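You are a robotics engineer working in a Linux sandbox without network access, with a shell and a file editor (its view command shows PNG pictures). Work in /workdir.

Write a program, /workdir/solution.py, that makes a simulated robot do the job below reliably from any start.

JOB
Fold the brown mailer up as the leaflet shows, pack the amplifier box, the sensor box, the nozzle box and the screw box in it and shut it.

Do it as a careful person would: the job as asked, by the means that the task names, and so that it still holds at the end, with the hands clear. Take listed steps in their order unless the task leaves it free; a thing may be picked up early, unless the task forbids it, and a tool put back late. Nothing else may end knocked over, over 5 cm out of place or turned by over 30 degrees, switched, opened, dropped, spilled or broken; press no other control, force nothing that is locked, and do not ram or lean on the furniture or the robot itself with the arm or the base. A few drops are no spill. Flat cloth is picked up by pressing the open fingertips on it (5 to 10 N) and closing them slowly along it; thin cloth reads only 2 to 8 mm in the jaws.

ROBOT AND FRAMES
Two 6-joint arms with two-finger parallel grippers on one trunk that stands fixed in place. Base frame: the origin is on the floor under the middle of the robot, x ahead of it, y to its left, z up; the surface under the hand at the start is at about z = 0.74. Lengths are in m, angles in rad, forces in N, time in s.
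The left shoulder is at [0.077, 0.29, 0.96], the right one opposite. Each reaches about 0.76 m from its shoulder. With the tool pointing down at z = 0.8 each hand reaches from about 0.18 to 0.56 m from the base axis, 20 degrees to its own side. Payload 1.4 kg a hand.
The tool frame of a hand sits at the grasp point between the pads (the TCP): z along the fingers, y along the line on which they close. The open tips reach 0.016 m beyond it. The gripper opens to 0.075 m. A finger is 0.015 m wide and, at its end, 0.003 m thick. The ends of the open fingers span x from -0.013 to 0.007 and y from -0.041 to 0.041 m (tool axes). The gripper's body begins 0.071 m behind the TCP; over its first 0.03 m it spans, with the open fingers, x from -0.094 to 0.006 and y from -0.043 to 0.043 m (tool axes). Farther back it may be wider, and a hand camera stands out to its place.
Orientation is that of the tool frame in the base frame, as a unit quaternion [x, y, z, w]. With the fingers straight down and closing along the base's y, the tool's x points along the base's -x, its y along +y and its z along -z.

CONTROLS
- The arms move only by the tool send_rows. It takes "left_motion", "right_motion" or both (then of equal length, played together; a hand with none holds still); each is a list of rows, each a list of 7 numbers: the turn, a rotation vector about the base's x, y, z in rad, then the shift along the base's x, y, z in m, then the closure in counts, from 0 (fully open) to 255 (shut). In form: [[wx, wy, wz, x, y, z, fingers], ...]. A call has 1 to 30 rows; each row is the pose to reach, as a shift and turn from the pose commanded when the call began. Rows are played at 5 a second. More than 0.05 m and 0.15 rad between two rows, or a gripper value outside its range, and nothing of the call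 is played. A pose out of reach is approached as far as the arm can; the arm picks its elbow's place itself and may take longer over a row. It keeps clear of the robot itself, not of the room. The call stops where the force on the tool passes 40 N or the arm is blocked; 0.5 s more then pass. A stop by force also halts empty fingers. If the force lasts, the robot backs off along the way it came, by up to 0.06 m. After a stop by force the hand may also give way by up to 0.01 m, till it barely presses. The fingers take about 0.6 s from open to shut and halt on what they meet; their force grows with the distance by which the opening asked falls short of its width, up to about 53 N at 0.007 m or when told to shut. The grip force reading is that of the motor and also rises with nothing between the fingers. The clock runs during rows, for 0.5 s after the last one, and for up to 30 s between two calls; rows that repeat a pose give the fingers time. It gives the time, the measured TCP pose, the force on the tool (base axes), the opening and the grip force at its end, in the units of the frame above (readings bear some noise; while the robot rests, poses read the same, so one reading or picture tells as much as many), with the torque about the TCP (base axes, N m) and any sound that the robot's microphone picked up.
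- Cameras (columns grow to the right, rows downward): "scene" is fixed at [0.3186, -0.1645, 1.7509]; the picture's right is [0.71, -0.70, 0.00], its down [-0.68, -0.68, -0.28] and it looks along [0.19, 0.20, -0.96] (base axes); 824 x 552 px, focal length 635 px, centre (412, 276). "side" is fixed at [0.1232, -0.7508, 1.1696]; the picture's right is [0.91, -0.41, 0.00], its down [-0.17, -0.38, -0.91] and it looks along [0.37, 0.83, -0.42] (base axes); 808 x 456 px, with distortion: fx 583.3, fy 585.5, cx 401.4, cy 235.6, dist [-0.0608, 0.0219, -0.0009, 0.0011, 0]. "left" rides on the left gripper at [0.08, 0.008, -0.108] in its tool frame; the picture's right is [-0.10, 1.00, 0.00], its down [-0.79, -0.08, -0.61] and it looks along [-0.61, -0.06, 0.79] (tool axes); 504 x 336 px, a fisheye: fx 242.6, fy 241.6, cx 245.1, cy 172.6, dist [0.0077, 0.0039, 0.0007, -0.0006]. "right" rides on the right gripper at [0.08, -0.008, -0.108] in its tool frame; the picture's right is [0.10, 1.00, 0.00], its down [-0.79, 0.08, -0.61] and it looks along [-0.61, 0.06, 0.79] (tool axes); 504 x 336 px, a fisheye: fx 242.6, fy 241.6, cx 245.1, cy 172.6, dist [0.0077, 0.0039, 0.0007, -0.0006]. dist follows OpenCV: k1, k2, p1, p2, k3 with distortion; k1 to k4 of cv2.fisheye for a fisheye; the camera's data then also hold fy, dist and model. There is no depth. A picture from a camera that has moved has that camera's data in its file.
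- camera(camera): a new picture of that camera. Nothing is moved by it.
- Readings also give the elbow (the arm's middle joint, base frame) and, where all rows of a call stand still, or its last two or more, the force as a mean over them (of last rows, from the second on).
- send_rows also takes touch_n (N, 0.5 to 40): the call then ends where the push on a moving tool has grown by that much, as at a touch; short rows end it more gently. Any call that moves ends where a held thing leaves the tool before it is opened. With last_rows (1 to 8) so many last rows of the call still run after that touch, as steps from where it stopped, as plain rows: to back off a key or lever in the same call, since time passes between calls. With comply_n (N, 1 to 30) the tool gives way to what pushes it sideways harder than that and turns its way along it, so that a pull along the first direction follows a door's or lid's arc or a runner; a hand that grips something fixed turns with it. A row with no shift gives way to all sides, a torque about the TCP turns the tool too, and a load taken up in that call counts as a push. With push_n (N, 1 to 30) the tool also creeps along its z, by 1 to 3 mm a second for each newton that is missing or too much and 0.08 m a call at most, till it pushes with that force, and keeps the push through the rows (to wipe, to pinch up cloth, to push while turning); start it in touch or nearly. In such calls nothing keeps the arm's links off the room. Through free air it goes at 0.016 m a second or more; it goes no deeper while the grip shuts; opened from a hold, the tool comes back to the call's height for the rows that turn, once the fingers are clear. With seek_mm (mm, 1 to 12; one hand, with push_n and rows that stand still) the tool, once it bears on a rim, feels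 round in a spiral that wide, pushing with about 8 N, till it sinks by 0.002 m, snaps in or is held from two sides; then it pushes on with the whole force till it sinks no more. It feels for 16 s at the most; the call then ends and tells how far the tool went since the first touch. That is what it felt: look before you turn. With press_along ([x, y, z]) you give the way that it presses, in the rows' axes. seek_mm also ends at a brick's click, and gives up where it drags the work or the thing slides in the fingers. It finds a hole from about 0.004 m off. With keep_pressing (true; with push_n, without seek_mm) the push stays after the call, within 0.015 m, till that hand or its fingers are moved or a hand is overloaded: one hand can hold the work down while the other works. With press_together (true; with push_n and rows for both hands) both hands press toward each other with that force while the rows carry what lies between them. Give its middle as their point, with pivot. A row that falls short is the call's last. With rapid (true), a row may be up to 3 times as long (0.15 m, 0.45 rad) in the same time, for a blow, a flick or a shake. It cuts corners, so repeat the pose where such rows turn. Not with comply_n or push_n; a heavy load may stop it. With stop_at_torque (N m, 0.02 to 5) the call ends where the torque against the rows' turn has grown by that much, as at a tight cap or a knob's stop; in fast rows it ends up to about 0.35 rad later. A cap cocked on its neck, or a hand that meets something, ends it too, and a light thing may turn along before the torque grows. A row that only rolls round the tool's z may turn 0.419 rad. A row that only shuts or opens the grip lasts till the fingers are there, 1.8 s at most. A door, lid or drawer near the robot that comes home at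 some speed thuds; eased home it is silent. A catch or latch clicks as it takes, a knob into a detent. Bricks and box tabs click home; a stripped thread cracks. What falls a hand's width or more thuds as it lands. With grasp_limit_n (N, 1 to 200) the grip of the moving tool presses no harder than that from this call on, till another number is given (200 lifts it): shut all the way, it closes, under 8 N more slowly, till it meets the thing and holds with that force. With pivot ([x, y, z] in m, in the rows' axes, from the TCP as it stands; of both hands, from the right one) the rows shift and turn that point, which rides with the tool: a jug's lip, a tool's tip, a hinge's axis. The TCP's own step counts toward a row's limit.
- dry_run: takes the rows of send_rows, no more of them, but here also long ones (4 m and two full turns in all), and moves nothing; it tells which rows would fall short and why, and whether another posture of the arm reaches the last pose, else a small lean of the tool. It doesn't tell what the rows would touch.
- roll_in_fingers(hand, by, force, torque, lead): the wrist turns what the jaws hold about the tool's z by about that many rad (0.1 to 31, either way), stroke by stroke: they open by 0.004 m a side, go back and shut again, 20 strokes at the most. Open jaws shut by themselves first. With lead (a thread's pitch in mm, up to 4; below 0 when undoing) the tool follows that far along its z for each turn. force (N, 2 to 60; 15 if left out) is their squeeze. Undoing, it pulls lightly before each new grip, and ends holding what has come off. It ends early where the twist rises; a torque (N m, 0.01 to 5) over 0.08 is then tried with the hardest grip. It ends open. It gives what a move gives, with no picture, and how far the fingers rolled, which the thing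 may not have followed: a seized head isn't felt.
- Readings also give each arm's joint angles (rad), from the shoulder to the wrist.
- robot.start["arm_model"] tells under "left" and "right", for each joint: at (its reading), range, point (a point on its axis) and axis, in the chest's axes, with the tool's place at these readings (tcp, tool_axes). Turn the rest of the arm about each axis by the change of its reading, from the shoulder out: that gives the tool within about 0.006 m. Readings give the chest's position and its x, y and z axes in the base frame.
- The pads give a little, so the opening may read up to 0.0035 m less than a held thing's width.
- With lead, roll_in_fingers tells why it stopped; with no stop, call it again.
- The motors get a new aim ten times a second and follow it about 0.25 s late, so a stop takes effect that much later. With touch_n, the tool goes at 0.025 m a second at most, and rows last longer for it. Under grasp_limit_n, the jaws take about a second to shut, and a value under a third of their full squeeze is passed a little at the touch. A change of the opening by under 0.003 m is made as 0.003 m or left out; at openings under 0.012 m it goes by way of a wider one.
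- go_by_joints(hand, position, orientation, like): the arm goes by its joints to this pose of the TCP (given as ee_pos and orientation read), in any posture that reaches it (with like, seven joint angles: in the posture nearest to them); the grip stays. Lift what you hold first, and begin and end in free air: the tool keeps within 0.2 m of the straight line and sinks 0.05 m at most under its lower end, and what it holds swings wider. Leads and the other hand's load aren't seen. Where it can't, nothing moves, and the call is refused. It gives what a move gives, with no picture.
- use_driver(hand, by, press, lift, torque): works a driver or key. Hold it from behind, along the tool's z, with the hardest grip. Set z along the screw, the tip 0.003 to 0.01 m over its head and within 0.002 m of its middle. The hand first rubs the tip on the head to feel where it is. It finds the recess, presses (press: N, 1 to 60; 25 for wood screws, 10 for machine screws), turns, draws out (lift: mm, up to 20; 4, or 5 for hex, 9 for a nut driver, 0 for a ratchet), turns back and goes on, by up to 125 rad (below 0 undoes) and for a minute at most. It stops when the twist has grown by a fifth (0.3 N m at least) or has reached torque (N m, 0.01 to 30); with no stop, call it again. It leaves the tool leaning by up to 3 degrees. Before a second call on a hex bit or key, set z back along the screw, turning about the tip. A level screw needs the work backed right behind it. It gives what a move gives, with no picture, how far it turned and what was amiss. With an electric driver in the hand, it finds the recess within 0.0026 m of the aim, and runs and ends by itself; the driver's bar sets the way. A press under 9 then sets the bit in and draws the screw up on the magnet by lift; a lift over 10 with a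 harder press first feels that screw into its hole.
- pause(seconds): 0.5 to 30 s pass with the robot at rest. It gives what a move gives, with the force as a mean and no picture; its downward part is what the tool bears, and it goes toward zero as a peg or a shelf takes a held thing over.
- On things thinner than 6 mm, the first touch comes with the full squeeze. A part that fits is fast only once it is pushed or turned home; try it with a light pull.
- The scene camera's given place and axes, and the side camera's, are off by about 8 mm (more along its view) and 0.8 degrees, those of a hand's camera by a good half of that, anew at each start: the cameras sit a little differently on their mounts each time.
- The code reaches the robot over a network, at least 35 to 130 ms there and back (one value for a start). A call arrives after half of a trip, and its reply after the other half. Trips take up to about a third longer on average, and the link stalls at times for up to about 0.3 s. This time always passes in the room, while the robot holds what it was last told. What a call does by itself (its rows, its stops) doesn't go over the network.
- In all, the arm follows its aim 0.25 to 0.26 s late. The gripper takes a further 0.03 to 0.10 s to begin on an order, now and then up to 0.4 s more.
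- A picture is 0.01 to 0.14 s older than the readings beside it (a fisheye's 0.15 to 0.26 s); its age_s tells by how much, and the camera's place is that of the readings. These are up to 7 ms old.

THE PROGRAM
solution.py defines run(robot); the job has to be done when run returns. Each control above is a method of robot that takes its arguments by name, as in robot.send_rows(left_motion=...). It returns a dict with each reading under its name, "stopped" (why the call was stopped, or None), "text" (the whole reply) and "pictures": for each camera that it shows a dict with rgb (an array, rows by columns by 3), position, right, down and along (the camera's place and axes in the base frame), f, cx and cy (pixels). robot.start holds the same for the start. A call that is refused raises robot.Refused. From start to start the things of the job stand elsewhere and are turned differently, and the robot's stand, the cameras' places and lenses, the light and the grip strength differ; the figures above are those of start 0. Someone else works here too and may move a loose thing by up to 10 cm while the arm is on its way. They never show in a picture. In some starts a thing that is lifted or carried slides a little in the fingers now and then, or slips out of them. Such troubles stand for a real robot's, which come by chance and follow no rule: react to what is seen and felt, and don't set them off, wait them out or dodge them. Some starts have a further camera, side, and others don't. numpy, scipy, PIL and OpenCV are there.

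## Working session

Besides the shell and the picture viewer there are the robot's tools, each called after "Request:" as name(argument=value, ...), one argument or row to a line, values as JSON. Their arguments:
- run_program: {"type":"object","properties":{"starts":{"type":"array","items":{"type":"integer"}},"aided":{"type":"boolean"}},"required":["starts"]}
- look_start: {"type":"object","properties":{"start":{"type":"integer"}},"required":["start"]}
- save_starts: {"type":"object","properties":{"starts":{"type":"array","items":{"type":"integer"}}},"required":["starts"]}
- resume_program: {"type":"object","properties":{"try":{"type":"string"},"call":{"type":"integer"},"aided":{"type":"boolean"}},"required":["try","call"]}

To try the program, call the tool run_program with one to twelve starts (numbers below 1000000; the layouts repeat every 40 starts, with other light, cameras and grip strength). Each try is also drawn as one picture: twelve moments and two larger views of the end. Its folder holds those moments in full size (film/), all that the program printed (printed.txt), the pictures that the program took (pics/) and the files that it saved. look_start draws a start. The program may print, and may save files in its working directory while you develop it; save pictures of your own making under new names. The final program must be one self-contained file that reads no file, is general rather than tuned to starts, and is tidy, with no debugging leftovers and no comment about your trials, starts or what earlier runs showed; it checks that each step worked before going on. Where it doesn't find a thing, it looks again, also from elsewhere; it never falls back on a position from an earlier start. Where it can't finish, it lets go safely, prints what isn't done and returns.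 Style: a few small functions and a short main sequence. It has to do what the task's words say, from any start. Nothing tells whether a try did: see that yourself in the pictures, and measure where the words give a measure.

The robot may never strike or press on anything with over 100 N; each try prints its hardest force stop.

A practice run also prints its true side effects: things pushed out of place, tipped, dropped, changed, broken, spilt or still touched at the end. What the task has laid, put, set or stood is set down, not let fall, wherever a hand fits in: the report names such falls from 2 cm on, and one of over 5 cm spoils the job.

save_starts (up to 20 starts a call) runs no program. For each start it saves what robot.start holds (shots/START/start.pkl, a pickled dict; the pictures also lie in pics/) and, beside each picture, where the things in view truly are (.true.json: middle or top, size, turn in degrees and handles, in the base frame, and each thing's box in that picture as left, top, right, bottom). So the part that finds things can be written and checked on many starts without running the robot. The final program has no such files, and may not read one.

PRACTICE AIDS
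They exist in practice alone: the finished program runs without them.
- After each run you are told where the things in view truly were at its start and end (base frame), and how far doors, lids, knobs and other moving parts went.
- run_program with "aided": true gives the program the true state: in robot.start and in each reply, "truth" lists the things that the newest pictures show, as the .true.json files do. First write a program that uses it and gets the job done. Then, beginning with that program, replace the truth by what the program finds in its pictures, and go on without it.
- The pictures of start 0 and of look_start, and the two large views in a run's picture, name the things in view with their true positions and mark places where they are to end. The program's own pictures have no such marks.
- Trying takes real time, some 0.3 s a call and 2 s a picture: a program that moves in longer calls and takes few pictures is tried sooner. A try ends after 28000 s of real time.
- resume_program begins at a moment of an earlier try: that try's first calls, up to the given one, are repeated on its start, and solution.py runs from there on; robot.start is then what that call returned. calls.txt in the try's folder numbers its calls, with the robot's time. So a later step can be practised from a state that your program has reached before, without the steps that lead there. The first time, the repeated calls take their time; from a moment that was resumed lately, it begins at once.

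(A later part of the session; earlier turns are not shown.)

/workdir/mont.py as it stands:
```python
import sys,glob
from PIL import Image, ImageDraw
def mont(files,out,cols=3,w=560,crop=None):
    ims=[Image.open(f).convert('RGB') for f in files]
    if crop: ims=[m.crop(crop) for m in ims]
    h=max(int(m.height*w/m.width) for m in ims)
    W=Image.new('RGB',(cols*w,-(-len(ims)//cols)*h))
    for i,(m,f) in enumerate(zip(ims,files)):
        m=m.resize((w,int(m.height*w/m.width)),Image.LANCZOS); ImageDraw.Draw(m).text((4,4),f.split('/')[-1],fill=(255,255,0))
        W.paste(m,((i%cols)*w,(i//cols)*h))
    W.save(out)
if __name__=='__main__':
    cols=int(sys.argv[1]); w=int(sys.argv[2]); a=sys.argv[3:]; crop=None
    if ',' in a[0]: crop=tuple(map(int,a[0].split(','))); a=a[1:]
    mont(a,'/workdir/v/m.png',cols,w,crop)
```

Request:
run_program(
  starts=[8,0],
  aided=true,
)

```text
start 8: the program ran to its end; ended at 880 s after 333 calls; force stops 1, the hardest at 40 N; side effects: parcel left dust is still touched; picture: runs/084_start8/film.png
truly, at the start (base frame, m): brown mailer middle [0.401, 0.007, 0.741], turned -88.0 degrees; amplifier box middle [0.462, 0.265, 0.749], turned 133.0 degrees; brown mailer inside top [0.405, 0.007, 0.743], turned -88.0 degrees; sensor box middle [0.324, 0.325, 0.749], turned 123.0 degrees; nozzle box middle [0.532, -0.334, 0.749], turned -128.0 degrees; screw box middle [0.513, -0.239, 0.749], turned -66.0 degrees; brown mailer left front ear middle [0.315, 0.118, 0.741], turned to -0.0 degrees (shut 90.0, open 0.0); brown mailer left wall top middle [0.396, 0.162, 0.741], turned to 0.0 degrees (shut 90.0, open 0.0); brown mailer left inner wall middle [0.395, 0.194, 0.741], turned to 0.0 degrees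 (shut 90.0, open 0.0); brown mailer left outer wall middle [0.397, 0.13, 0.741], turned to -0.0 degrees (shut 90.0, open 0.0); brown mailer front wall middle [0.318, 0.005, 0.741], turned to 0.0 degrees (shut 90.0, open 0.0); brown mailer left back ear middle [0.479, 0.123, 0.741], turned to 0.0 degrees (shut 90.0, open 0.0); brown mailer back wall middle [0.484, 0.01, 0.741], turned to -0.0 degrees (shut 90.0, open 0.0); blue t-shirt middle [0.478, -0.602, 0.73], its own corners (two of the hem, then the upper outer ends) [[0.555, -0.418, 0.722], [0.627, -0.493, 0.722], [0.454, -0.602, 0.733], [0.508, -0.618, 0.729]], the middle of its top edge [0.684, -0.715, 0.732], 29% lying open; brown mailer right front ear middle [0.322, -0.109, 0.741], turned to -0.0 degrees (shut 90.0, open 0.0); brown mailer left lid wing middle [0.562, 0.115, 0.741], turned to 0.0 degrees (shut 90.0, open 0.0)
truly, at the end (base frame, m): brown mailer middle [0.402, -0.152, 0.741], turned -79.0 degrees; amplifier box middle [0.398, -0.085, 0.752], turned -170.0 degrees; brown mailer inside top [0.405, -0.151, 0.743], turned -79.0 degrees; sensor box middle [0.442, -0.135, 0.78], turned 100.0 degrees; nozzle box middle [0.423, -0.198, 0.752], turned -175.0 degrees; screw box middle [0.435, -0.145, 0.752], turned 97.0 degrees; brown mailer left outer wall middle [0.384, -0.06, 0.771], turned to 89.5 degrees (shut 90.0, open 0.0); brown mailer left inner wall middle [0.385, -0.067, 0.771], turned to 91.7 degrees (shut 90.0, open 0.0); brown mailer left wall top middle [0.385, -0.063, 0.8], turned to 87.5 degrees (shut 90.0, open 0.0); brown mailer left lid wing middle [0.424, -0.043, 0.852], turned to 9.1 degrees (shut 90.0, open 0.0); brown mailer left front ear middle [0.355, -0.069, 0.769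], turned to 89.5 degrees (shut 90.0, open 0.0); brown mailer back wall middle [0.454, -0.142, 0.771], turned to 90.8 degrees (shut 90.0, open 0.0); brown mailer lid middle [0.447, -0.143, 0.851], turned to 6.9 degrees (shut 90.0, open 0.0); brown mailer front wall middle [0.349, -0.162, 0.77], turned to 90.5 degrees (shut 90.0, open 0.0); brown mailer tuck flap middle [0.437, -0.145, 0.929], turned to -1.1 degrees (shut 90.0, open 0.0); brown mailer right inner wall middle [0.418, -0.237, 0.772], turned to 97.3 degrees (shut 90.0, open 0.0)
truly, parts that move: brown mailer left front ear turns from 90 (shut) to 0 (open) degrees: -0 at the start, -76.3 to 152.3 on the way, 89.5 at the end; brown mailer left wall top turns from 90 (shut) to 0 (open) degrees: 0 at the start, 0 to 97.6 on the way, 87.5 at the end; brown mailer left inner wall turns from 90 (shut) to 0 (open) degrees: 0 at the start, 0 to 100.1 on the way, 91.7 at the end; brown mailer left outer wall turns from 90 (shut) to 0 (open) degrees: -0 at the start, -0 to 90.4 on the way, 89.5 at the end; brown mailer front wall turns from 90 (shut) to 0 (open) degrees: 0 at the start, 0 to 162 on the way, 90.5 at the end; brown mailer left back ear turns from 90 (shut) to 0 (open) degrees: 0 at the start, -78 to 149.3 on the way, 89.5 at the end; brown mailer back wall turns from 90 (shut) to 0 (open) degrees: -0 at the start, -0 to 162.2 on the way, 90.8 at the end; brown mailer right front ear turns from 90 (shut) to 0 (open) degrees: -0 at the start, -76.3 to 151.8 on the way, 89.5 at the end
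END [333] SEE [ 417.2 -146.9] -168.4 err [15.2  5.1] -179.4 F=82/90 B=66/91 lid=90/7 flap=90/-1 Lfe=90/90 Rfe=90/90? Lbe=87/90? Rbe=90/90? Lw=90/9 Rw=90/0? Lo=91/90 Ro=90/90? Lt=90/88 Rt=90/82? Li=90/92 Ri=90/97
real 902

start 0: the program ran to its end; ended at 733 s after 259 calls; force stops 4, the hardest at 44 N; side effects: screw box is still touched; picture: runs/084_start0/film.png
truly, at the start (base frame, m): brown mailer middle [0.438, 0.002, 0.741], turned -85.0 degrees; amplifier box middle [0.579, 0.292, 0.749], turned 9.0 degrees; brown mailer inside top [0.442, 0.002, 0.743], turned -85.0 degrees; sensor box middle [0.473, 0.335, 0.749], turned 78.0 degrees; nozzle box middle [0.476, -0.351, 0.749], turned 4.0 degrees; screw box middle [0.606, -0.188, 0.749], turned -160.0 degrees; brown mailer left front ear middle [0.346, 0.107, 0.741], turned to -0.0 degrees (shut 90.0, open 0.0); brown mailer left wall top middle [0.423, 0.156, 0.741], turned to 0.0 degrees (shut 90.0, open 0.0); brown mailer left outer wall middle [0.426, 0.124, 0.741], turned to -0.0 degrees (shut 90.0, open 0.0); brown mailer left inner wall middle [0.42, 0.187, 0.741], turned to 0.0 degrees (shut 90.0, open 0.0); brown mailer right front ear middle [0.367, -0.119, 0.741], turned to -0.0 degrees (shut 90.0, open 0.0); brown mailer front wall middle [0.355, -0.006, 0.741], turned to 0.0 degrees (shut 90.0, open 0.0); brown mailer right outer wall middle [0.449, -0.12, 0.741], turned to -0.0 degrees (shut 90.0, open 0.0); brown mailer right wall top middle [0.452, -0.153, 0.741], turned to 0.0 degrees (shut 90.0, open 0.0); brown mailer right inner wall middle [0.455, -0.184, 0.741], turned to 0.0 degrees (shut 90.0, open 0.0); brown mailer left back ear middle [0.508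, 0.122, 0.741], turned to 0.0 degrees (shut 90.0, open 0.0)
truly, at the end (base frame, m): brown mailer middle [0.435, 0.014, 0.741], turned -89.0 degrees; amplifier box middle [0.437, 0.069, 0.752], turned 0.0 degrees; brown mailer inside top [0.439, 0.014, 0.743], turned -89.0 degrees; sensor box middle [0.492, 0.369, 0.749], turned 92.0 degrees; nozzle box middle [0.44, -0.043, 0.752], turned 3.0 degrees; screw box middle [0.256, -0.432, 0.954], turned -88.0 degrees; spare lead coupler middle [0.288, 0.798, 0.807], turned 0.0 degrees; spare lead coupler middle [0.228, 0.816, 0.807], turned 0.0 degrees; spare lead plug middle [0.103, 0.816, 0.816], turned 0.0 degrees; blue t-shirt middle [0.528, -0.652, 0.73], its own corners (two of the hem, then the upper outer ends) [[0.605, -0.468, 0.722], [0.677, -0.543, 0.722], [0.504, -0.652, 0.733], [0.558, -0.668, 0.729]], the middle of its top edge [0.734, -0.765, 0.732], 29% lying open; brown mailer right wall top middle [0.436, -0.076, 0.8], turned to 82.2 degrees (shut 90.0, open 0.0); brown mailer right front ear middle [0.405, -0.076, 0.769], turned to 89.5 degrees (shut 90.0, open 0.0); brown mailer left wall top middle [0.434, 0.104, 0.8], turned to 82.5 degrees (shut 90.0, open 0.0); brown mailer left front ear middle [0.403, 0.104, 0.769], turned to 89.5 degrees (shut 90.0, open 0.0); brown mailer right outer wall middle [0.436, -0.08, 0.771], turned to 89.6 degrees (shut 90.0, open 0.0); brown mailer right lid wing middle [0.512, -0.088, 0.848], turned to 0.3 degrees (shut 90.0, open 0.0)
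truly, parts that move: brown mailer left front ear turns from 90 (shut) to 0 (open) degrees: -0 at the start, -33 to 147.9 on the way, 89.5 at the end; brown mailer left wall top turns from 90 (shut) to 0 (open) degrees: 0 at the start, -0.1 to 97.9 on the way, 82.5 at the end; brown mailer left outer wall turns from 90 (shut) to 0 (open) degrees: -0 at the start, -0 to 90.5 on the way, 89.6 at the end; brown mailer left inner wall turns from 90 (shut) to 0 (open) degrees: 0 at the start, -0.1 to 98 on the way, 96.7 at the end; brown mailer right front ear turns from 90 (shut) to 0 (open) degrees: -0 at the start, -33 to 151.4 on the way, 89.5 at the end; brown mailer front wall turns from 90 (shut) to 0 (open) degrees: 0 at the start, 0 to 149.7 on the way, 89.3 at the end; brown mailer right outer wall turns from 90 (shut) to 0 (open) degrees: -0 at the start, -0 to 90.6 on the way, 89.6 at the end; brown mailer right wall top turns from 90 (shut) to 0 (open) degrees: 0 at the start, 0 to 97.3 on the way, 82.2 at the end
FAILED 8 Failed('the screw box was not found')
real 757
```

```bash
cd /workdir; cut -c1-260 runs/084_start8/log.txt | grep -v "^checkpoint\|   box " | awk '/====/{k=$2} k>=0' | grep -v "^      \|^\[[0-9]*\] \(lifted\|swung\|let go\|138\|lid back\|flat\|propped\|held\|130\|tucked\|pressed\)"
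```

```text
table [ 245.4 -373.5] offsets [array([-1.2,  0.8,  0. ,  1.5, -1.4, -0.3]), array([ 1.3,  0.4,  0.1, -0.8,  1.2, -1.8])]
==== 0 make_room t 36 real 43
park amplifier left [525.4 341.5]
   hand sees amplifier 0.58 [-3.  2.]
park sensor left [325.4 381.5]
   hand sees sensor 0.79 [0. 2.]
park screw right [ 605.4 -258.5]
   hand sees screw 0.88 [-1.  0.]
[78] SEE [397.4  10.5] 2.5 err [-3.6  3.5] 0.5 Rw=10/0?
==== 1 lay_sideways t 116 real 146
[83] SEE [403.7 -22.3] 37.7 err [-3.3  3.7] 0.7
[88] SEE [399.1 -46.2] 70.2 err [-2.9  2.8] 1.2 Lw=12/0
[92] SEE [424.8 -59.6] 86.5 err [-2.2  3.4] 0.5 F=10/0 Lw=10/0
==== 2 raise_back t 169 real 185
[118] SEE [424.8 -59.6] 85.2 err [-2.2  3.4] 1.2 B=95/95? lid=-23/-24? Lfe=9/0 Lbe=-46/-45? Rbe=-44/-45?
==== 3 raise_front t 251 real 276
[125] SEE [429.9 -46.7] 86.5 err [-1.1  4.3] 1.5 F=9/1 B=95/94 lid=-37/-22 flap=10/-1 Rfe=9/0 Lbe=-44/-45? Rbe=-44/-45?
[129] SEE [427.9 -46.1] 86.5 err [-3.1  3.9] 1.5 F=13/13 B=95/93 lid=-23/-22 Lbe=-44/-44 Rbe=-44/-45
[139] SEE [429.1 -32.6] 88.5 err [-2.9  4.4] 1.5 F=96/97 B=95/92? lid=-24/-22? Lfe=-43/-43 Rfe=-44/-43? Lbe=-47/-44? Rbe=-44/-44?
==== 4 lay_upright t 317 real 353
[144] SEE [392.   0.] 0.8 err [-2.  3.] 0.8 F=96/97? B=95/93? lid=-23/-23? Lfe=-44/-43 Rfe=-44/-43 Lbe=-44/-44? Rbe=-45/-44?
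==== 5 fold_ears t 341 real 372
[159] SEE [391.3   0.8] 0.3 err [-1.7  3.8] 0.3 F=80/81? B=94/81? lid=-46/-23? flap=9/-1? Lfe=-1/91 Rfe=-42/-43 Lbe=-45/89? Rbe=-43/-43? Lw=-11/0
[174] SEE [390.6  -0.5] 0.5 err [-2.4  2.5] 0.5 F=80/80? B=81/78? lid=-21/-23? flap=-20/-1? Lfe=90/91 Rfe=90/91 Lbe=90/89? Rbe=90/89? Lw=-10/0 Rw=-12/0?
==== 6 roll_right t 498 real 516
  TXT 194 ['heard: click, click']
  STOP 195 send_rows stopped in row 3 (right hand): the force on the tool passed its limit at 40
[202] SEE [403.6   0.1] 6.1 err [-2.4  4.1] 0.1 F=82/88? B=84/90? lid=-22/-23? flap=25/-1? Lfe=90/91 Rfe=90/90 Lbe=91/89 Rbe=90/90? Lw=28/0 Rw=25/0? Ro=89/90 Rt=90/82 Ri=90/98?
==== 7 roll_left t 580 real 619
  TXT 216 ['heard: click, click']
[222] SEE [417.6   0.8] -2.3 err [-1.4  3.8] 0.7 F=90/89? B=90/90? lid=-22/-23? Lfe=90/90 Rfe=90/90 Lbe=90/90? Rbe=90/90? Lo=90/90 Ro=90/90 Lt=90/81 Rt=90/82 Li=90/98? Ri=90/98
==== 8 pack t 641 real 678
   hand sees amplifier 0.67 [-3. -1.]
[234] SEE [415.7   3.6] -3.8 err [-2.3  3.6] 0.2 F=90/89? B=90/90? lid=-22/-23? Lfe=90/90 Rfe=90/90 Lbe=90/90? Rbe=90/90? Lo=91/90 Ro=90/90 Lt=90/81 Rt=90/82 Li=90/98 Ri=90/98?
   hand sees nozzle 0.71 [-1. -6.]
  STOP 240 send_rows stopped in row 4 (right hand): the held thing left the tool; the commanded 
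[245] SEE [415.7   3.6] -3.8 err [-2.3  3.6] 0.2 F=90/89? B=90/90? lid=-22/-23? Lfe=90/90 Rfe=90/90? Lbe=90/90? Rbe=90/90? Lo=91/90 Ro=90/90 Lt=90/81 Rt=90/82 Li=90/98 Ri=90/98
   hand sees nozzle 0.75 [-2. -5.]
[258] SEE [415.6   2.1] -3.2 err [-2.4  3.1] 0.8 F=90/89? B=90/90? lid=-22/-23? Lfe=90/90 Rfe=90/90? Lbe=90/90? Rbe=90/90? Lo=90/90 Ro=90/90 Lt=90/81 Rt=90/82 Li=90/98 Ri=90/98
   hand sees screw 0.88 [-1.  2.]
[271] SEE [424.4   3.6] 1.4 err [3.4 3.6] 0.4 F=75/89? B=90/89? lid=-22/-27? flap=-11/-1? Lfe=90/90 Rfe=90/90? Lbe=90/90 Rbe=90/90? Lo=90/90 Ro=91/90 Lt=90/82 Rt=90/82 Li=90/98 Ri=90/98
   hand sees sensor 0.82 [-1.  3.]
[285] SEE [428.2  10.2] -80.2 err [18.2 38.2] -88.2 F=81/91? B=78/89? lid=-10/-2? Lfe=90/90 Rfe=90/90? Lbe=90/90? Rbe=90/90 Lw=-50/-1 Rw=-75/0 Lo=94/90 Ro=93/90 Lt=90/82 Rt=90/82 Li=90/98? Ri=90/97
==== 9 fold_wings t 782 real 798
  TXT 288 ["right hand out of reach, approached as far as the arm can: row 5 (row 5: the arm would meet the robot's body; short by 0.015 m and 0.052 rad)"]
  TXT 289 ["right hand out of reach, approached as far as the arm can: row 1 (row 1: the arm would meet the robot's body; short by 0.023 m and 0.052 rad)"]
[291] wrenched: Lfe=90? Lt=84 Li=95 Lo=90 F=91 Lbe=90? B=90 Rfe=90? Lw=17 Ri=97 Rt=82 Ro=90? lid=27 Rbe=90? flap=-5 | ([0.413, -0.043, 0.752], -7.0, 11)
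  TXT 292 ['right hand out of reach, approached as far as the arm can: row 22 (row 22: the arm would meet the other arm; short by 0.012 m and 0.0 rad)']
  TXT 295 ["right hand out of reach, approached as far as the arm can: row 2 (row 2: the arm would meet the robot's body; short by 0.017 m and 0.0 rad)"]
  TXT 297 ["right hand out of reach, approached as far as the arm can: row 1 (row 1: the arm would meet the robot's body; short by 0.021 m and 0.035 rad)"]
[301] SEE [427.3 -43.2] -178.5 err [24.3  2.8] -179.5 F=85/91? B=90/90? lid=-22/4? Lfe=90/90? Rfe=90/90? Lbe=90/90? Rbe=90/90? Lw=90/8 Rw=112/0 Lo=94/90? Ro=88/90 Lt=90/84? Rt=90/82 Li=90/95? Ri=90/97
  TXT 304 ['left hand out of reach, approached as far as the arm can: row 11 (row 11: the arm would meet the other arm; short by 0.043 m and 0.105 rad)', 'the left forearm leant on something, up to 5 N']
  TXT 305 ['left hand out of reach, approached as far as the arm can: row 1 (row 1: the arm would meet the other arm; short by 0.026 m and 0.087 rad)', 'the left forearm leant on something, up to 6 N']
[307] wrenched: Lfe=90 Lt=87 Li=92 Lo=90 F=91 Lbe=90? B=90 Rfe=90? Lw=20 Ri=97 Rt=82? Ro=90? lid=29 Rbe=90? flap=-1 | ([0.409, -0.133, 0.752], 2.0, 11)
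  TXT 308 ['left hand out of reach, approached as far as the arm can: row 1 (row 1: the arm would meet the other arm; short by 0.015 m and 0.105 rad)', 'the left forearm leant on something, up to 5 N']
  TXT 309 ['left hand out of reach, approached as far as the arm can: row 1 (row 1: the arm would meet the other arm; short by 0.042 m and 0.105 rad)', 'the right forearm leant on something, up to 7 N']
  TXT 310 ['left hand out of reach, approached as far as the arm can: row 1 (row 1: the arm would meet the other arm; short by 0.017 m and 0.052 rad)', 'the right forearm leant on something, up to 4 N']
  TXT 312 ['left hand out of reach, approached as far as the arm can: row 1 (row 1: the arm would meet the other arm; short by 0.026 m and 0.105 rad)', 'the right forearm leant on something, up to 4 N']
  TXT 313 ['right hand out of reach, approached as far as the arm can: row 1 (row 1: the arm would meet the other arm; short by 0.018 m and 0.035 rad)', 'the right forearm leant on something, up to 5 N']
  TXT 314 ['right hand out of reach, approached as far as the arm can: row 1 (row 1: the arm would meet the other arm; short by 0.039 m and 0.052 rad)', 'the left forearm leant on something, up to 9 N']
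[315] SEE [ 389.7 -106.9] -123.4 err [-13.3  44.1] -133.4 F=96/90 B=90/91 lid=-24/10 Lfe=90/90 Rfe=90/90? Lbe=58/90? Rbe=90/90? Lw=40/12 Lo=92/90 Ro=90/90? Lt=90/88 Rt=90/82? Li=90/92 Ri=90/97
==== 10 shut t 842 real 865
  TXT 316 ['right hand out of reach, approached as far as the arm can: row 1 (row 1: the arm would meet the other arm; short by 0.038 m and 0.105 rad)']
  TXT 317 ['right hand out of reach, approached as far as the arm can: row 1 (row 1: the arm would meet the other arm; short by 0.018 m and 0.122 rad)']
  TXT 318 ['left hand out of reach, approached as far as the arm can: row 1 (row 1: the arm would meet the other arm; short by 0.019 m and 0.07 rad)']
  TXT 319 ['left hand out of reach, approached as far as the arm can: row 1 (row 1: the arm would meet the other arm; short by 0.023 m and 0.105 rad)']
[320] wrenched: Lfe=90 Lt=88 Li=92 Lo=90 F=90 Lbe=90? B=91 Rfe=90? Lw=11 Ri=97 Rt=82? Ro=90? lid=9 Rbe=90? flap=-1 | ([0.402, -0.152, 0.741], 11.0, 0)
  TXT 321 ['left hand out of reach, approached as far as the arm can: row 1 (row 1: the arm would meet the other arm; short by 0.021 m and 0.105 rad)']
  TXT 322 ['left hand out of reach, approached as far as the arm can: row 1 (row 1: the arm would meet the other arm; short by 0.029 m and 0.14 rad)']
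  TXT 323 ['left hand out of reach, approached as far as the arm can: row 1 (row 1: the arm would meet the other arm; short by 0.018 m and 0.087 rad)']
[324] V: Lfe=90 Lt=88 Li=92 Lo=90 F=90 Lbe=90? B=91 Rfe=90? Lw=11 Ri=97 Rt=82? Ro=90? lid=9 Rbe=90? flap=-1 | ([0.402, -0.152, 0.741], 11.0, 0)
  TXT 325 ['right hand out of reach, approached as far as the arm can: row 4 (row 4: the arm would meet the other arm; short by 0.025 m and 0.122 rad)']
  TXT 326 ['left hand out of reach, approached as far as the arm can: row 1 (row 1: the arm would meet the other arm; short by 0.014 m and 0.07 rad)']
[327] in: Lfe=90 Lt=88 Li=92 Lo=90 F=90 Lbe=90? B=91 Rfe=90? Lw=9 Ri=97 Rt=82? Ro=90? lid=7 Rbe=90? flap=-1 | ([0.402, -0.152, 0.741], 11.0, 0)
  TXT 328 ['left hand out of reach, approached as far as the arm can: row 1 (row 1: the arm would meet the other arm; short by 0.012 m and 0.07 rad)']
[329] shut: Lfe=90 Lt=88 Li=92 Lo=90 F=90 Lbe=90? B=91 Rfe=90? Lw=9 Ri=97 Rt=82? Ro=90? lid=7 Rbe=90? flap=-1 | ([0.402, -0.152, 0.741], 11.0, 0)
  TXT 332 ['right hand out of reach, approached as far as the arm can: row 1 (row 1: the arm would meet the other arm; short by 0.019 m and 0.0 rad)']
[333] SEE [ 417.2 -146.9] -168.4 err [15.2  5.1] -179.4 F=82/90 B=66/91 lid=90/7 flap=90/-1 Lfe=90/90 Rfe=90/90? Lbe=87/90? Rbe=90/90? Lw=90/9 Rw=90/0? Lo=91/90 Ro=90/90? Lt=90/88 Rt=90/82? Li=90/92 Ri=90/97
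```

```bash
cd /workdir && cut -c1-230 runs/084_start0/log.txt | grep -v "^checkpoint" | grep -v "^      " | awk '/====/{k=$2} k>=0' | head -120
```

```text
table [ 305.7 -441.5] offsets [array([ 1.7, -1.3,  2.8, -4.7, -0.1,  3.8]), array([-1.4,  0. ,  0.7,  1.4,  1.6,  0.9])]
==== 0 make_room t 41 real 48
   box amplifier 0.87 [589.7 277.5]
   box screw 0.78 [ 599.7 -204.5]
   box nozzle 0.80 [ 465.7 -362.5]
   box sensor 0.76 [483.7 324.5]
park screw right [ 645.7 -246.5]
   hand sees screw 0.86 [2. 2.]
   box amplifier 0.87 [589.7 277.5]
   box screw 0.80 [ 640.7 -244.5]
   box nozzle 0.80 [ 465.7 -362.5]
   box sensor 0.76 [483.7 324.5]
park sensor left [505.7 353.5]
   hand sees sensor 0.79 [-9. -3.]
   box amplifier 0.87 [589.7 277.5]
   box screw 0.80 [ 640.7 -244.5]
   box nozzle 0.80 [ 465.7 -362.5]
   box sensor 0.80 [504.7 358.5]
[68] SEE [437.7  -9.5] 3.5 err [ -0.3 -11.5] -1.5
==== 1 lay_sideways t 96 real 125
[73] SEE [438.8 -33.8] 39.9 err [ -0.2 -11.8] -2.1
[78] SEE [453.1 -45.6] 77.6 err [ -0.9 -12.6] -1.4
[82] SEE [444.5 -53.2] 88.1 err [ -1.5 -12.2] -1.9 F=10/-0
==== 2 raise_back t 150 real 168
[88] lifted: lid=10 flap=1 | ([0.446, -0.041, 0.741], 90.0, 0)
[92] swung: B=72 lid=20 flap=-17 | ([0.444, -0.037, 0.742], 92.0, 0)
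[94] let go: B=29 lid=20? flap=-2 | ([0.444, -0.036, 0.741], 92.0, 0)
[97] 138: Lbe=-15 Rbe=-15 B=142 lid=2 flap=-2 | ([0.444, -0.036, 0.741], 92.0, 0)
[100] lid back: Lbe=-24 Rbe=-24 B=146 lid=-52 flap=-5 | ([0.443, -0.037, 0.741], 91.0, 0)
[104] flat: Lbe=-79 Rbe=-79 B=163 lid=-27 flap=-5 | ([0.443, -0.038, 0.741], 91.0, 0)
[108] SEE [436.7 -46.9] 89.7 err [ -2.3 -11.9] -1.3 B=95/96? lid=-23/-25? Lfe=13/0 Lbe=-44/-45? Rbe=-44/-45?
==== 3 raise_front t 234 real 254
[111] lifted: Lbe=-45 Rbe=-45 B=84 lid=-25 flap=-4 | ([0.439, -0.018, 0.791], 91.0, 17)
[114] propped: Lbe=-45? Rbe=-45? B=95 lid=-23 flap=-4 | ([0.44, -0.012, 0.745], 92.0, 4)
[115] SEE [438.8 -23. ] 90.4 err [ -1.2 -11. ] -1.6 B=93/95 lid=-22/-23 Lbe=-46/-45? Rbe=-44/-45?
[118] held: F=8 Lbe=-45 Rbe=-45 B=94 lid=-23 flap=-4? | ([0.439, -0.011, 0.741], 92.0, 0)
[119] SEE [438.8 -23. ] 90.4 err [ -0.2 -12. ] -1.6 F=12/8 B=95/94 lid=-23/-23 Lbe=-44/-45 Rbe=-44/-45
[121] 130: Lfe=-6 Rfe=-6 F=138 Lbe=-45 Rbe=-45? B=93 lid=-24 flap=-4? | ([0.44, -0.009, 0.741], 93.0, 0)
[125] flat: Lfe=-33 Rfe=-33 F=150 Lbe=-45? Rbe=-45 B=93 lid=-24 flap=-4 | ([0.437, 0.002, 0.741], 94.0, 0)
[129] SEE [436.2  -2.4] 93.5 err [ -0.8 -11.4] -1.5 F=123/89? B=95/92? lid=-24/-24 flap=-9/-4 Lfe=-25/-16 Rfe=-24/-16? Lbe=-49/-45 Rbe=-44/-45?
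==== 4 lay_upright t 302 real 335
[134] SEE [400.7   4. ] 0.3 err [  0.7 -11. ] -1.7 F=148/89? B=95/93? lid=-26/-25? Lfe=-44/-16 Rfe=-42/-16 Lbe=-44/-45? Rbe=-46/-45?
==== 5 fold_ears t 325 real 357
[149] SEE [402.    4.7] 0.5 err [  2.  -10.3] -1.5 F=77/78? B=94/81? lid=-46/-25? Lfe=24/88 Rfe=-17/-16 Lbe=-44/93? Rbe=-44/-45? Lw=-10/0?
[164] SEE [404.    4.2] 0.0 err [  2.  -10.8] -2.0 F=78/79? B=82/80? lid=-22/-25? flap=-20/-4? Lfe=90/88 Rfe=90/90 Lbe=92/93? Rbe=90/87? Rw=-8/0?
==== 6 roll_right t 485 real 502
[179] lifted: Lfe=88 Rfe=90? F=90 Ro=14 Rt=10 Ri=14 Lbe=93 Rbe=87? B=92 lid=-25 flap=-4? | ([0.402, 0.012, 0.741], 2.0, 0)
[182] tucked: Lfe=88 Rfe=89 F=90 Ro=89 Rt=97 Ri=63 Lbe=93 Rbe=89 B=91 lid=-25? flap=-4? | ([0.403, 0.011, 0.741], 2.0, 0)
  STOP 184 send_rows stopped in row 2 (right hand): the force on the tool passed its limit at 40
  STOP 185 send_rows stopped in row 10 (right hand): the force on the tool passed its limit at 4
  TXT 185 ['heard: click, click']
[186] pressed: Lfe=88 Rfe=90 F=89 Ro=90 Rt=82 Ri=97 Lbe=93 Rbe=90 B=91 lid=-25? flap=-4? | ([0.423, 0.019, 0.742], 6.0, 0)
[192] SEE [419.6   8.5] 4.4 err [  0.6 -11.5] -1.6 F=87/88? B=83/91? lid=-18/-25? flap=16/-4? Lfe=90/88 Rfe=90/90 Lbe=90/93? Rbe=90/90? Lw=23/0 Rw=20/0? Ro=89/90? Rt=90/82? Ri=90/97?
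==== 7 roll_left t 566 real 605
[201] lifted: Lfe=88? Lt=12 Lo=12 Li=8 Rfe=90 F=88 Ro=90 Rt=82 Ri=97 Lbe=93? Rbe=90? B=91 lid=-25 flap=-4? | ([0.419, 0.02, 0.741], 6.0, 0)
[204] tucked: Lfe=89 Lt=98 Lo=89 Li=62 Rfe=90 F=88 Ro=90 Rt=82 Ri=97 Lbe=89 Rbe=90? B=91? lid=-25? flap=-4? | ([0.419, 0.021, 0.741], 6.0, 0)
  STOP 206 send_rows stopped in row 8 (left hand): the force on the tool passed its limit at 44 
  TXT 206 ['heard: click, click']
  STOP 207 send_rows stopped in row 9 (left hand): the force on the tool passed its limit at 40 
[208] pressed: Lfe=90 Lt=83 Lo=90 Li=97 Rfe=90 F=89 Ro=90 Rt=82? Ri=97 Lbe=90 Rbe=90? B=90 lid=-25? flap=-4? | ([0.441, 0.018, 0.742], 1.0, 0)
[214] SEE [438.    3.9] -1.5 err [  2.  -11.1] -2.5 F=90/89? B=90/90? lid=-22/-25? Lfe=90/90 Rfe=90/90 Lbe=90/90? Rbe=90/90? Lo=91/90 Ro=90/90 Lt=90/82 Rt=90/82 Li=90/97? Ri=90/97?
==== 8 pack t 630 real 671
   box amplifier 0.87 [589.7 277.5]
   hand sees amplifier 0.66 [-8. -4.]
[226] SEE [438.    3.9] -1.5 err [  3.  -13.1] -1.5 F=85/89? B=90/90? lid=-22/-25? Lfe=90/90 Rfe=90/90 Lbe=90/90? Rbe=90/90? Lo=89/90 Ro=90/90 Lt=90/82 Rt=90/82 Li=90/97? Ri=90/97?
   box nozzle 0.80 [ 465.7 -362.5]
   hand sees nozzle 0.77 [-2. -2.]
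[239] SEE [437.9   2.6] -1.5 err [  2.9 -11.4] -2.5 F=85/89? B=90/90? lid=-22/-25? Lfe=90/90 Rfe=90/90 Lbe=90/90? Rbe=90/90? Lo=91/90? Ro=90/90 Lt=90/82 Rt=90/82 Li=90/97? Ri=90/97?
   box screw 0.80 [ 640.7 -244.5]
   hand sees screw 0.88 [1. 1.]
  TXT 247 ['right hand out of reach, approached as far as the arm can: row 9 (row 9: joint 6 at its end (1 is at the shoulder); short by 0.006 m and 0.07 rad)']
[252] SEE [437.9   2.6] -1.5 err [  2.9 -11.4] -2.5 F=85/89? B=90/90? lid=-22/-25? Lfe=90/90 Rfe=90/90 Lbe=90/90? Rbe=90/90? Lo=91/90? Ro=90/90 Lt=90/82 Rt=90/82 Li=90/97? Ri=90/97?
   box screw 0.42 [423.7 -54.5]
   box screw 0.20 [550.7 409.5]
   box screw 0.40 [ 648.7 -276.5]
Traceback (most recent call last):
  File "solution.py", line 1668, in run
    m=STEPS[k](H,eye,m)
  File "solution.py", line 1524, in pack
    box = eye.boxes([name])[name]
  File "solution.py", line 803, in boxes
    raise Failed(f"the {' and the '.join(set(names) - set(found))} box was not found")
<run_path>.Failed: the screw box was not found
```

```bash
cd /workdir
ls runs/084_start8/pics | grep png | tail -42 | head -20 | tr '\n' ' '; sed -n 258,286p runs/084_start8/calls.txt | cut -c1-110
```

```text
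156_side.png 161_side.png 165_scene.png 171_scene.png 189_scene.png 207_scene.png 223_right.png 227_right.png 231_right.png 237_scene.png 247_left.png 250_left.png 254_left.png 258_scene.png 259_scene.png 261_left.png 270_scene.png 271_scene.png 273_right.png 281_scene.png 258 715.9 s camera
259 717.1 s camera
260 722.0 s send_rows
261 722.0 s camera
262 724.0 s send_rows
263 727.1 s send_rows
264 728.5 s send_rows
265 735.3 s send_rows
266 738.3 s send_rows
267 739.6 s send_rows
268 741.7 s send_rows
269 743.5 s send_rows
270 749.3 s send_rows
271 749.4 s camera
272 751.4 s camera
273 755.9 s send_rows
274 756.6 s go_by_joints
275 756.7 s camera
276 758.7 s send_rows
277 761.5 s send_rows
278 762.8 s send_rows
279 769.6 s send_rows
280 770.8 s send_rows
281 772.1 s send_rows
282 774.1 s send_rows
283 775.9 s send_rows
284 781.8 s send_rows
285 781.9 s camera
286 790.6 s send_rows
```

```bash
cd /workdir && ls runs/084_start8/pics | grep png | tail -24 | tr '\n' ' '; python3 mont.py 3 640 runs/084_start8/pics/{258_scene,261_left,270_scene,273_right,281_scene}.png $(ls runs/084_start8/pics/*scene.png | tail -6 | head -1)
```

```text
273_right.png 281_scene.png 282_scene.png 284_right.png 294_scene.png 295_scene.png 297_right.png 307_scene.png 308_scene.png 311_left.png 321_scene.png 326_side.png 327_right.png 332_side.png 337_scene.png 342_side.png 343_left.png 347_side.png 351_scene.png 356_side.png 360_side.png 363_side.png 365_side.png 369_scene.png 
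```

```bash
cd /workdir && python3 mont.py 3 640 runs/084_start8/pics/{294_scene,297_right,307_scene,311_left,321_scene,327_right}.png
```

```text
(no output)
```

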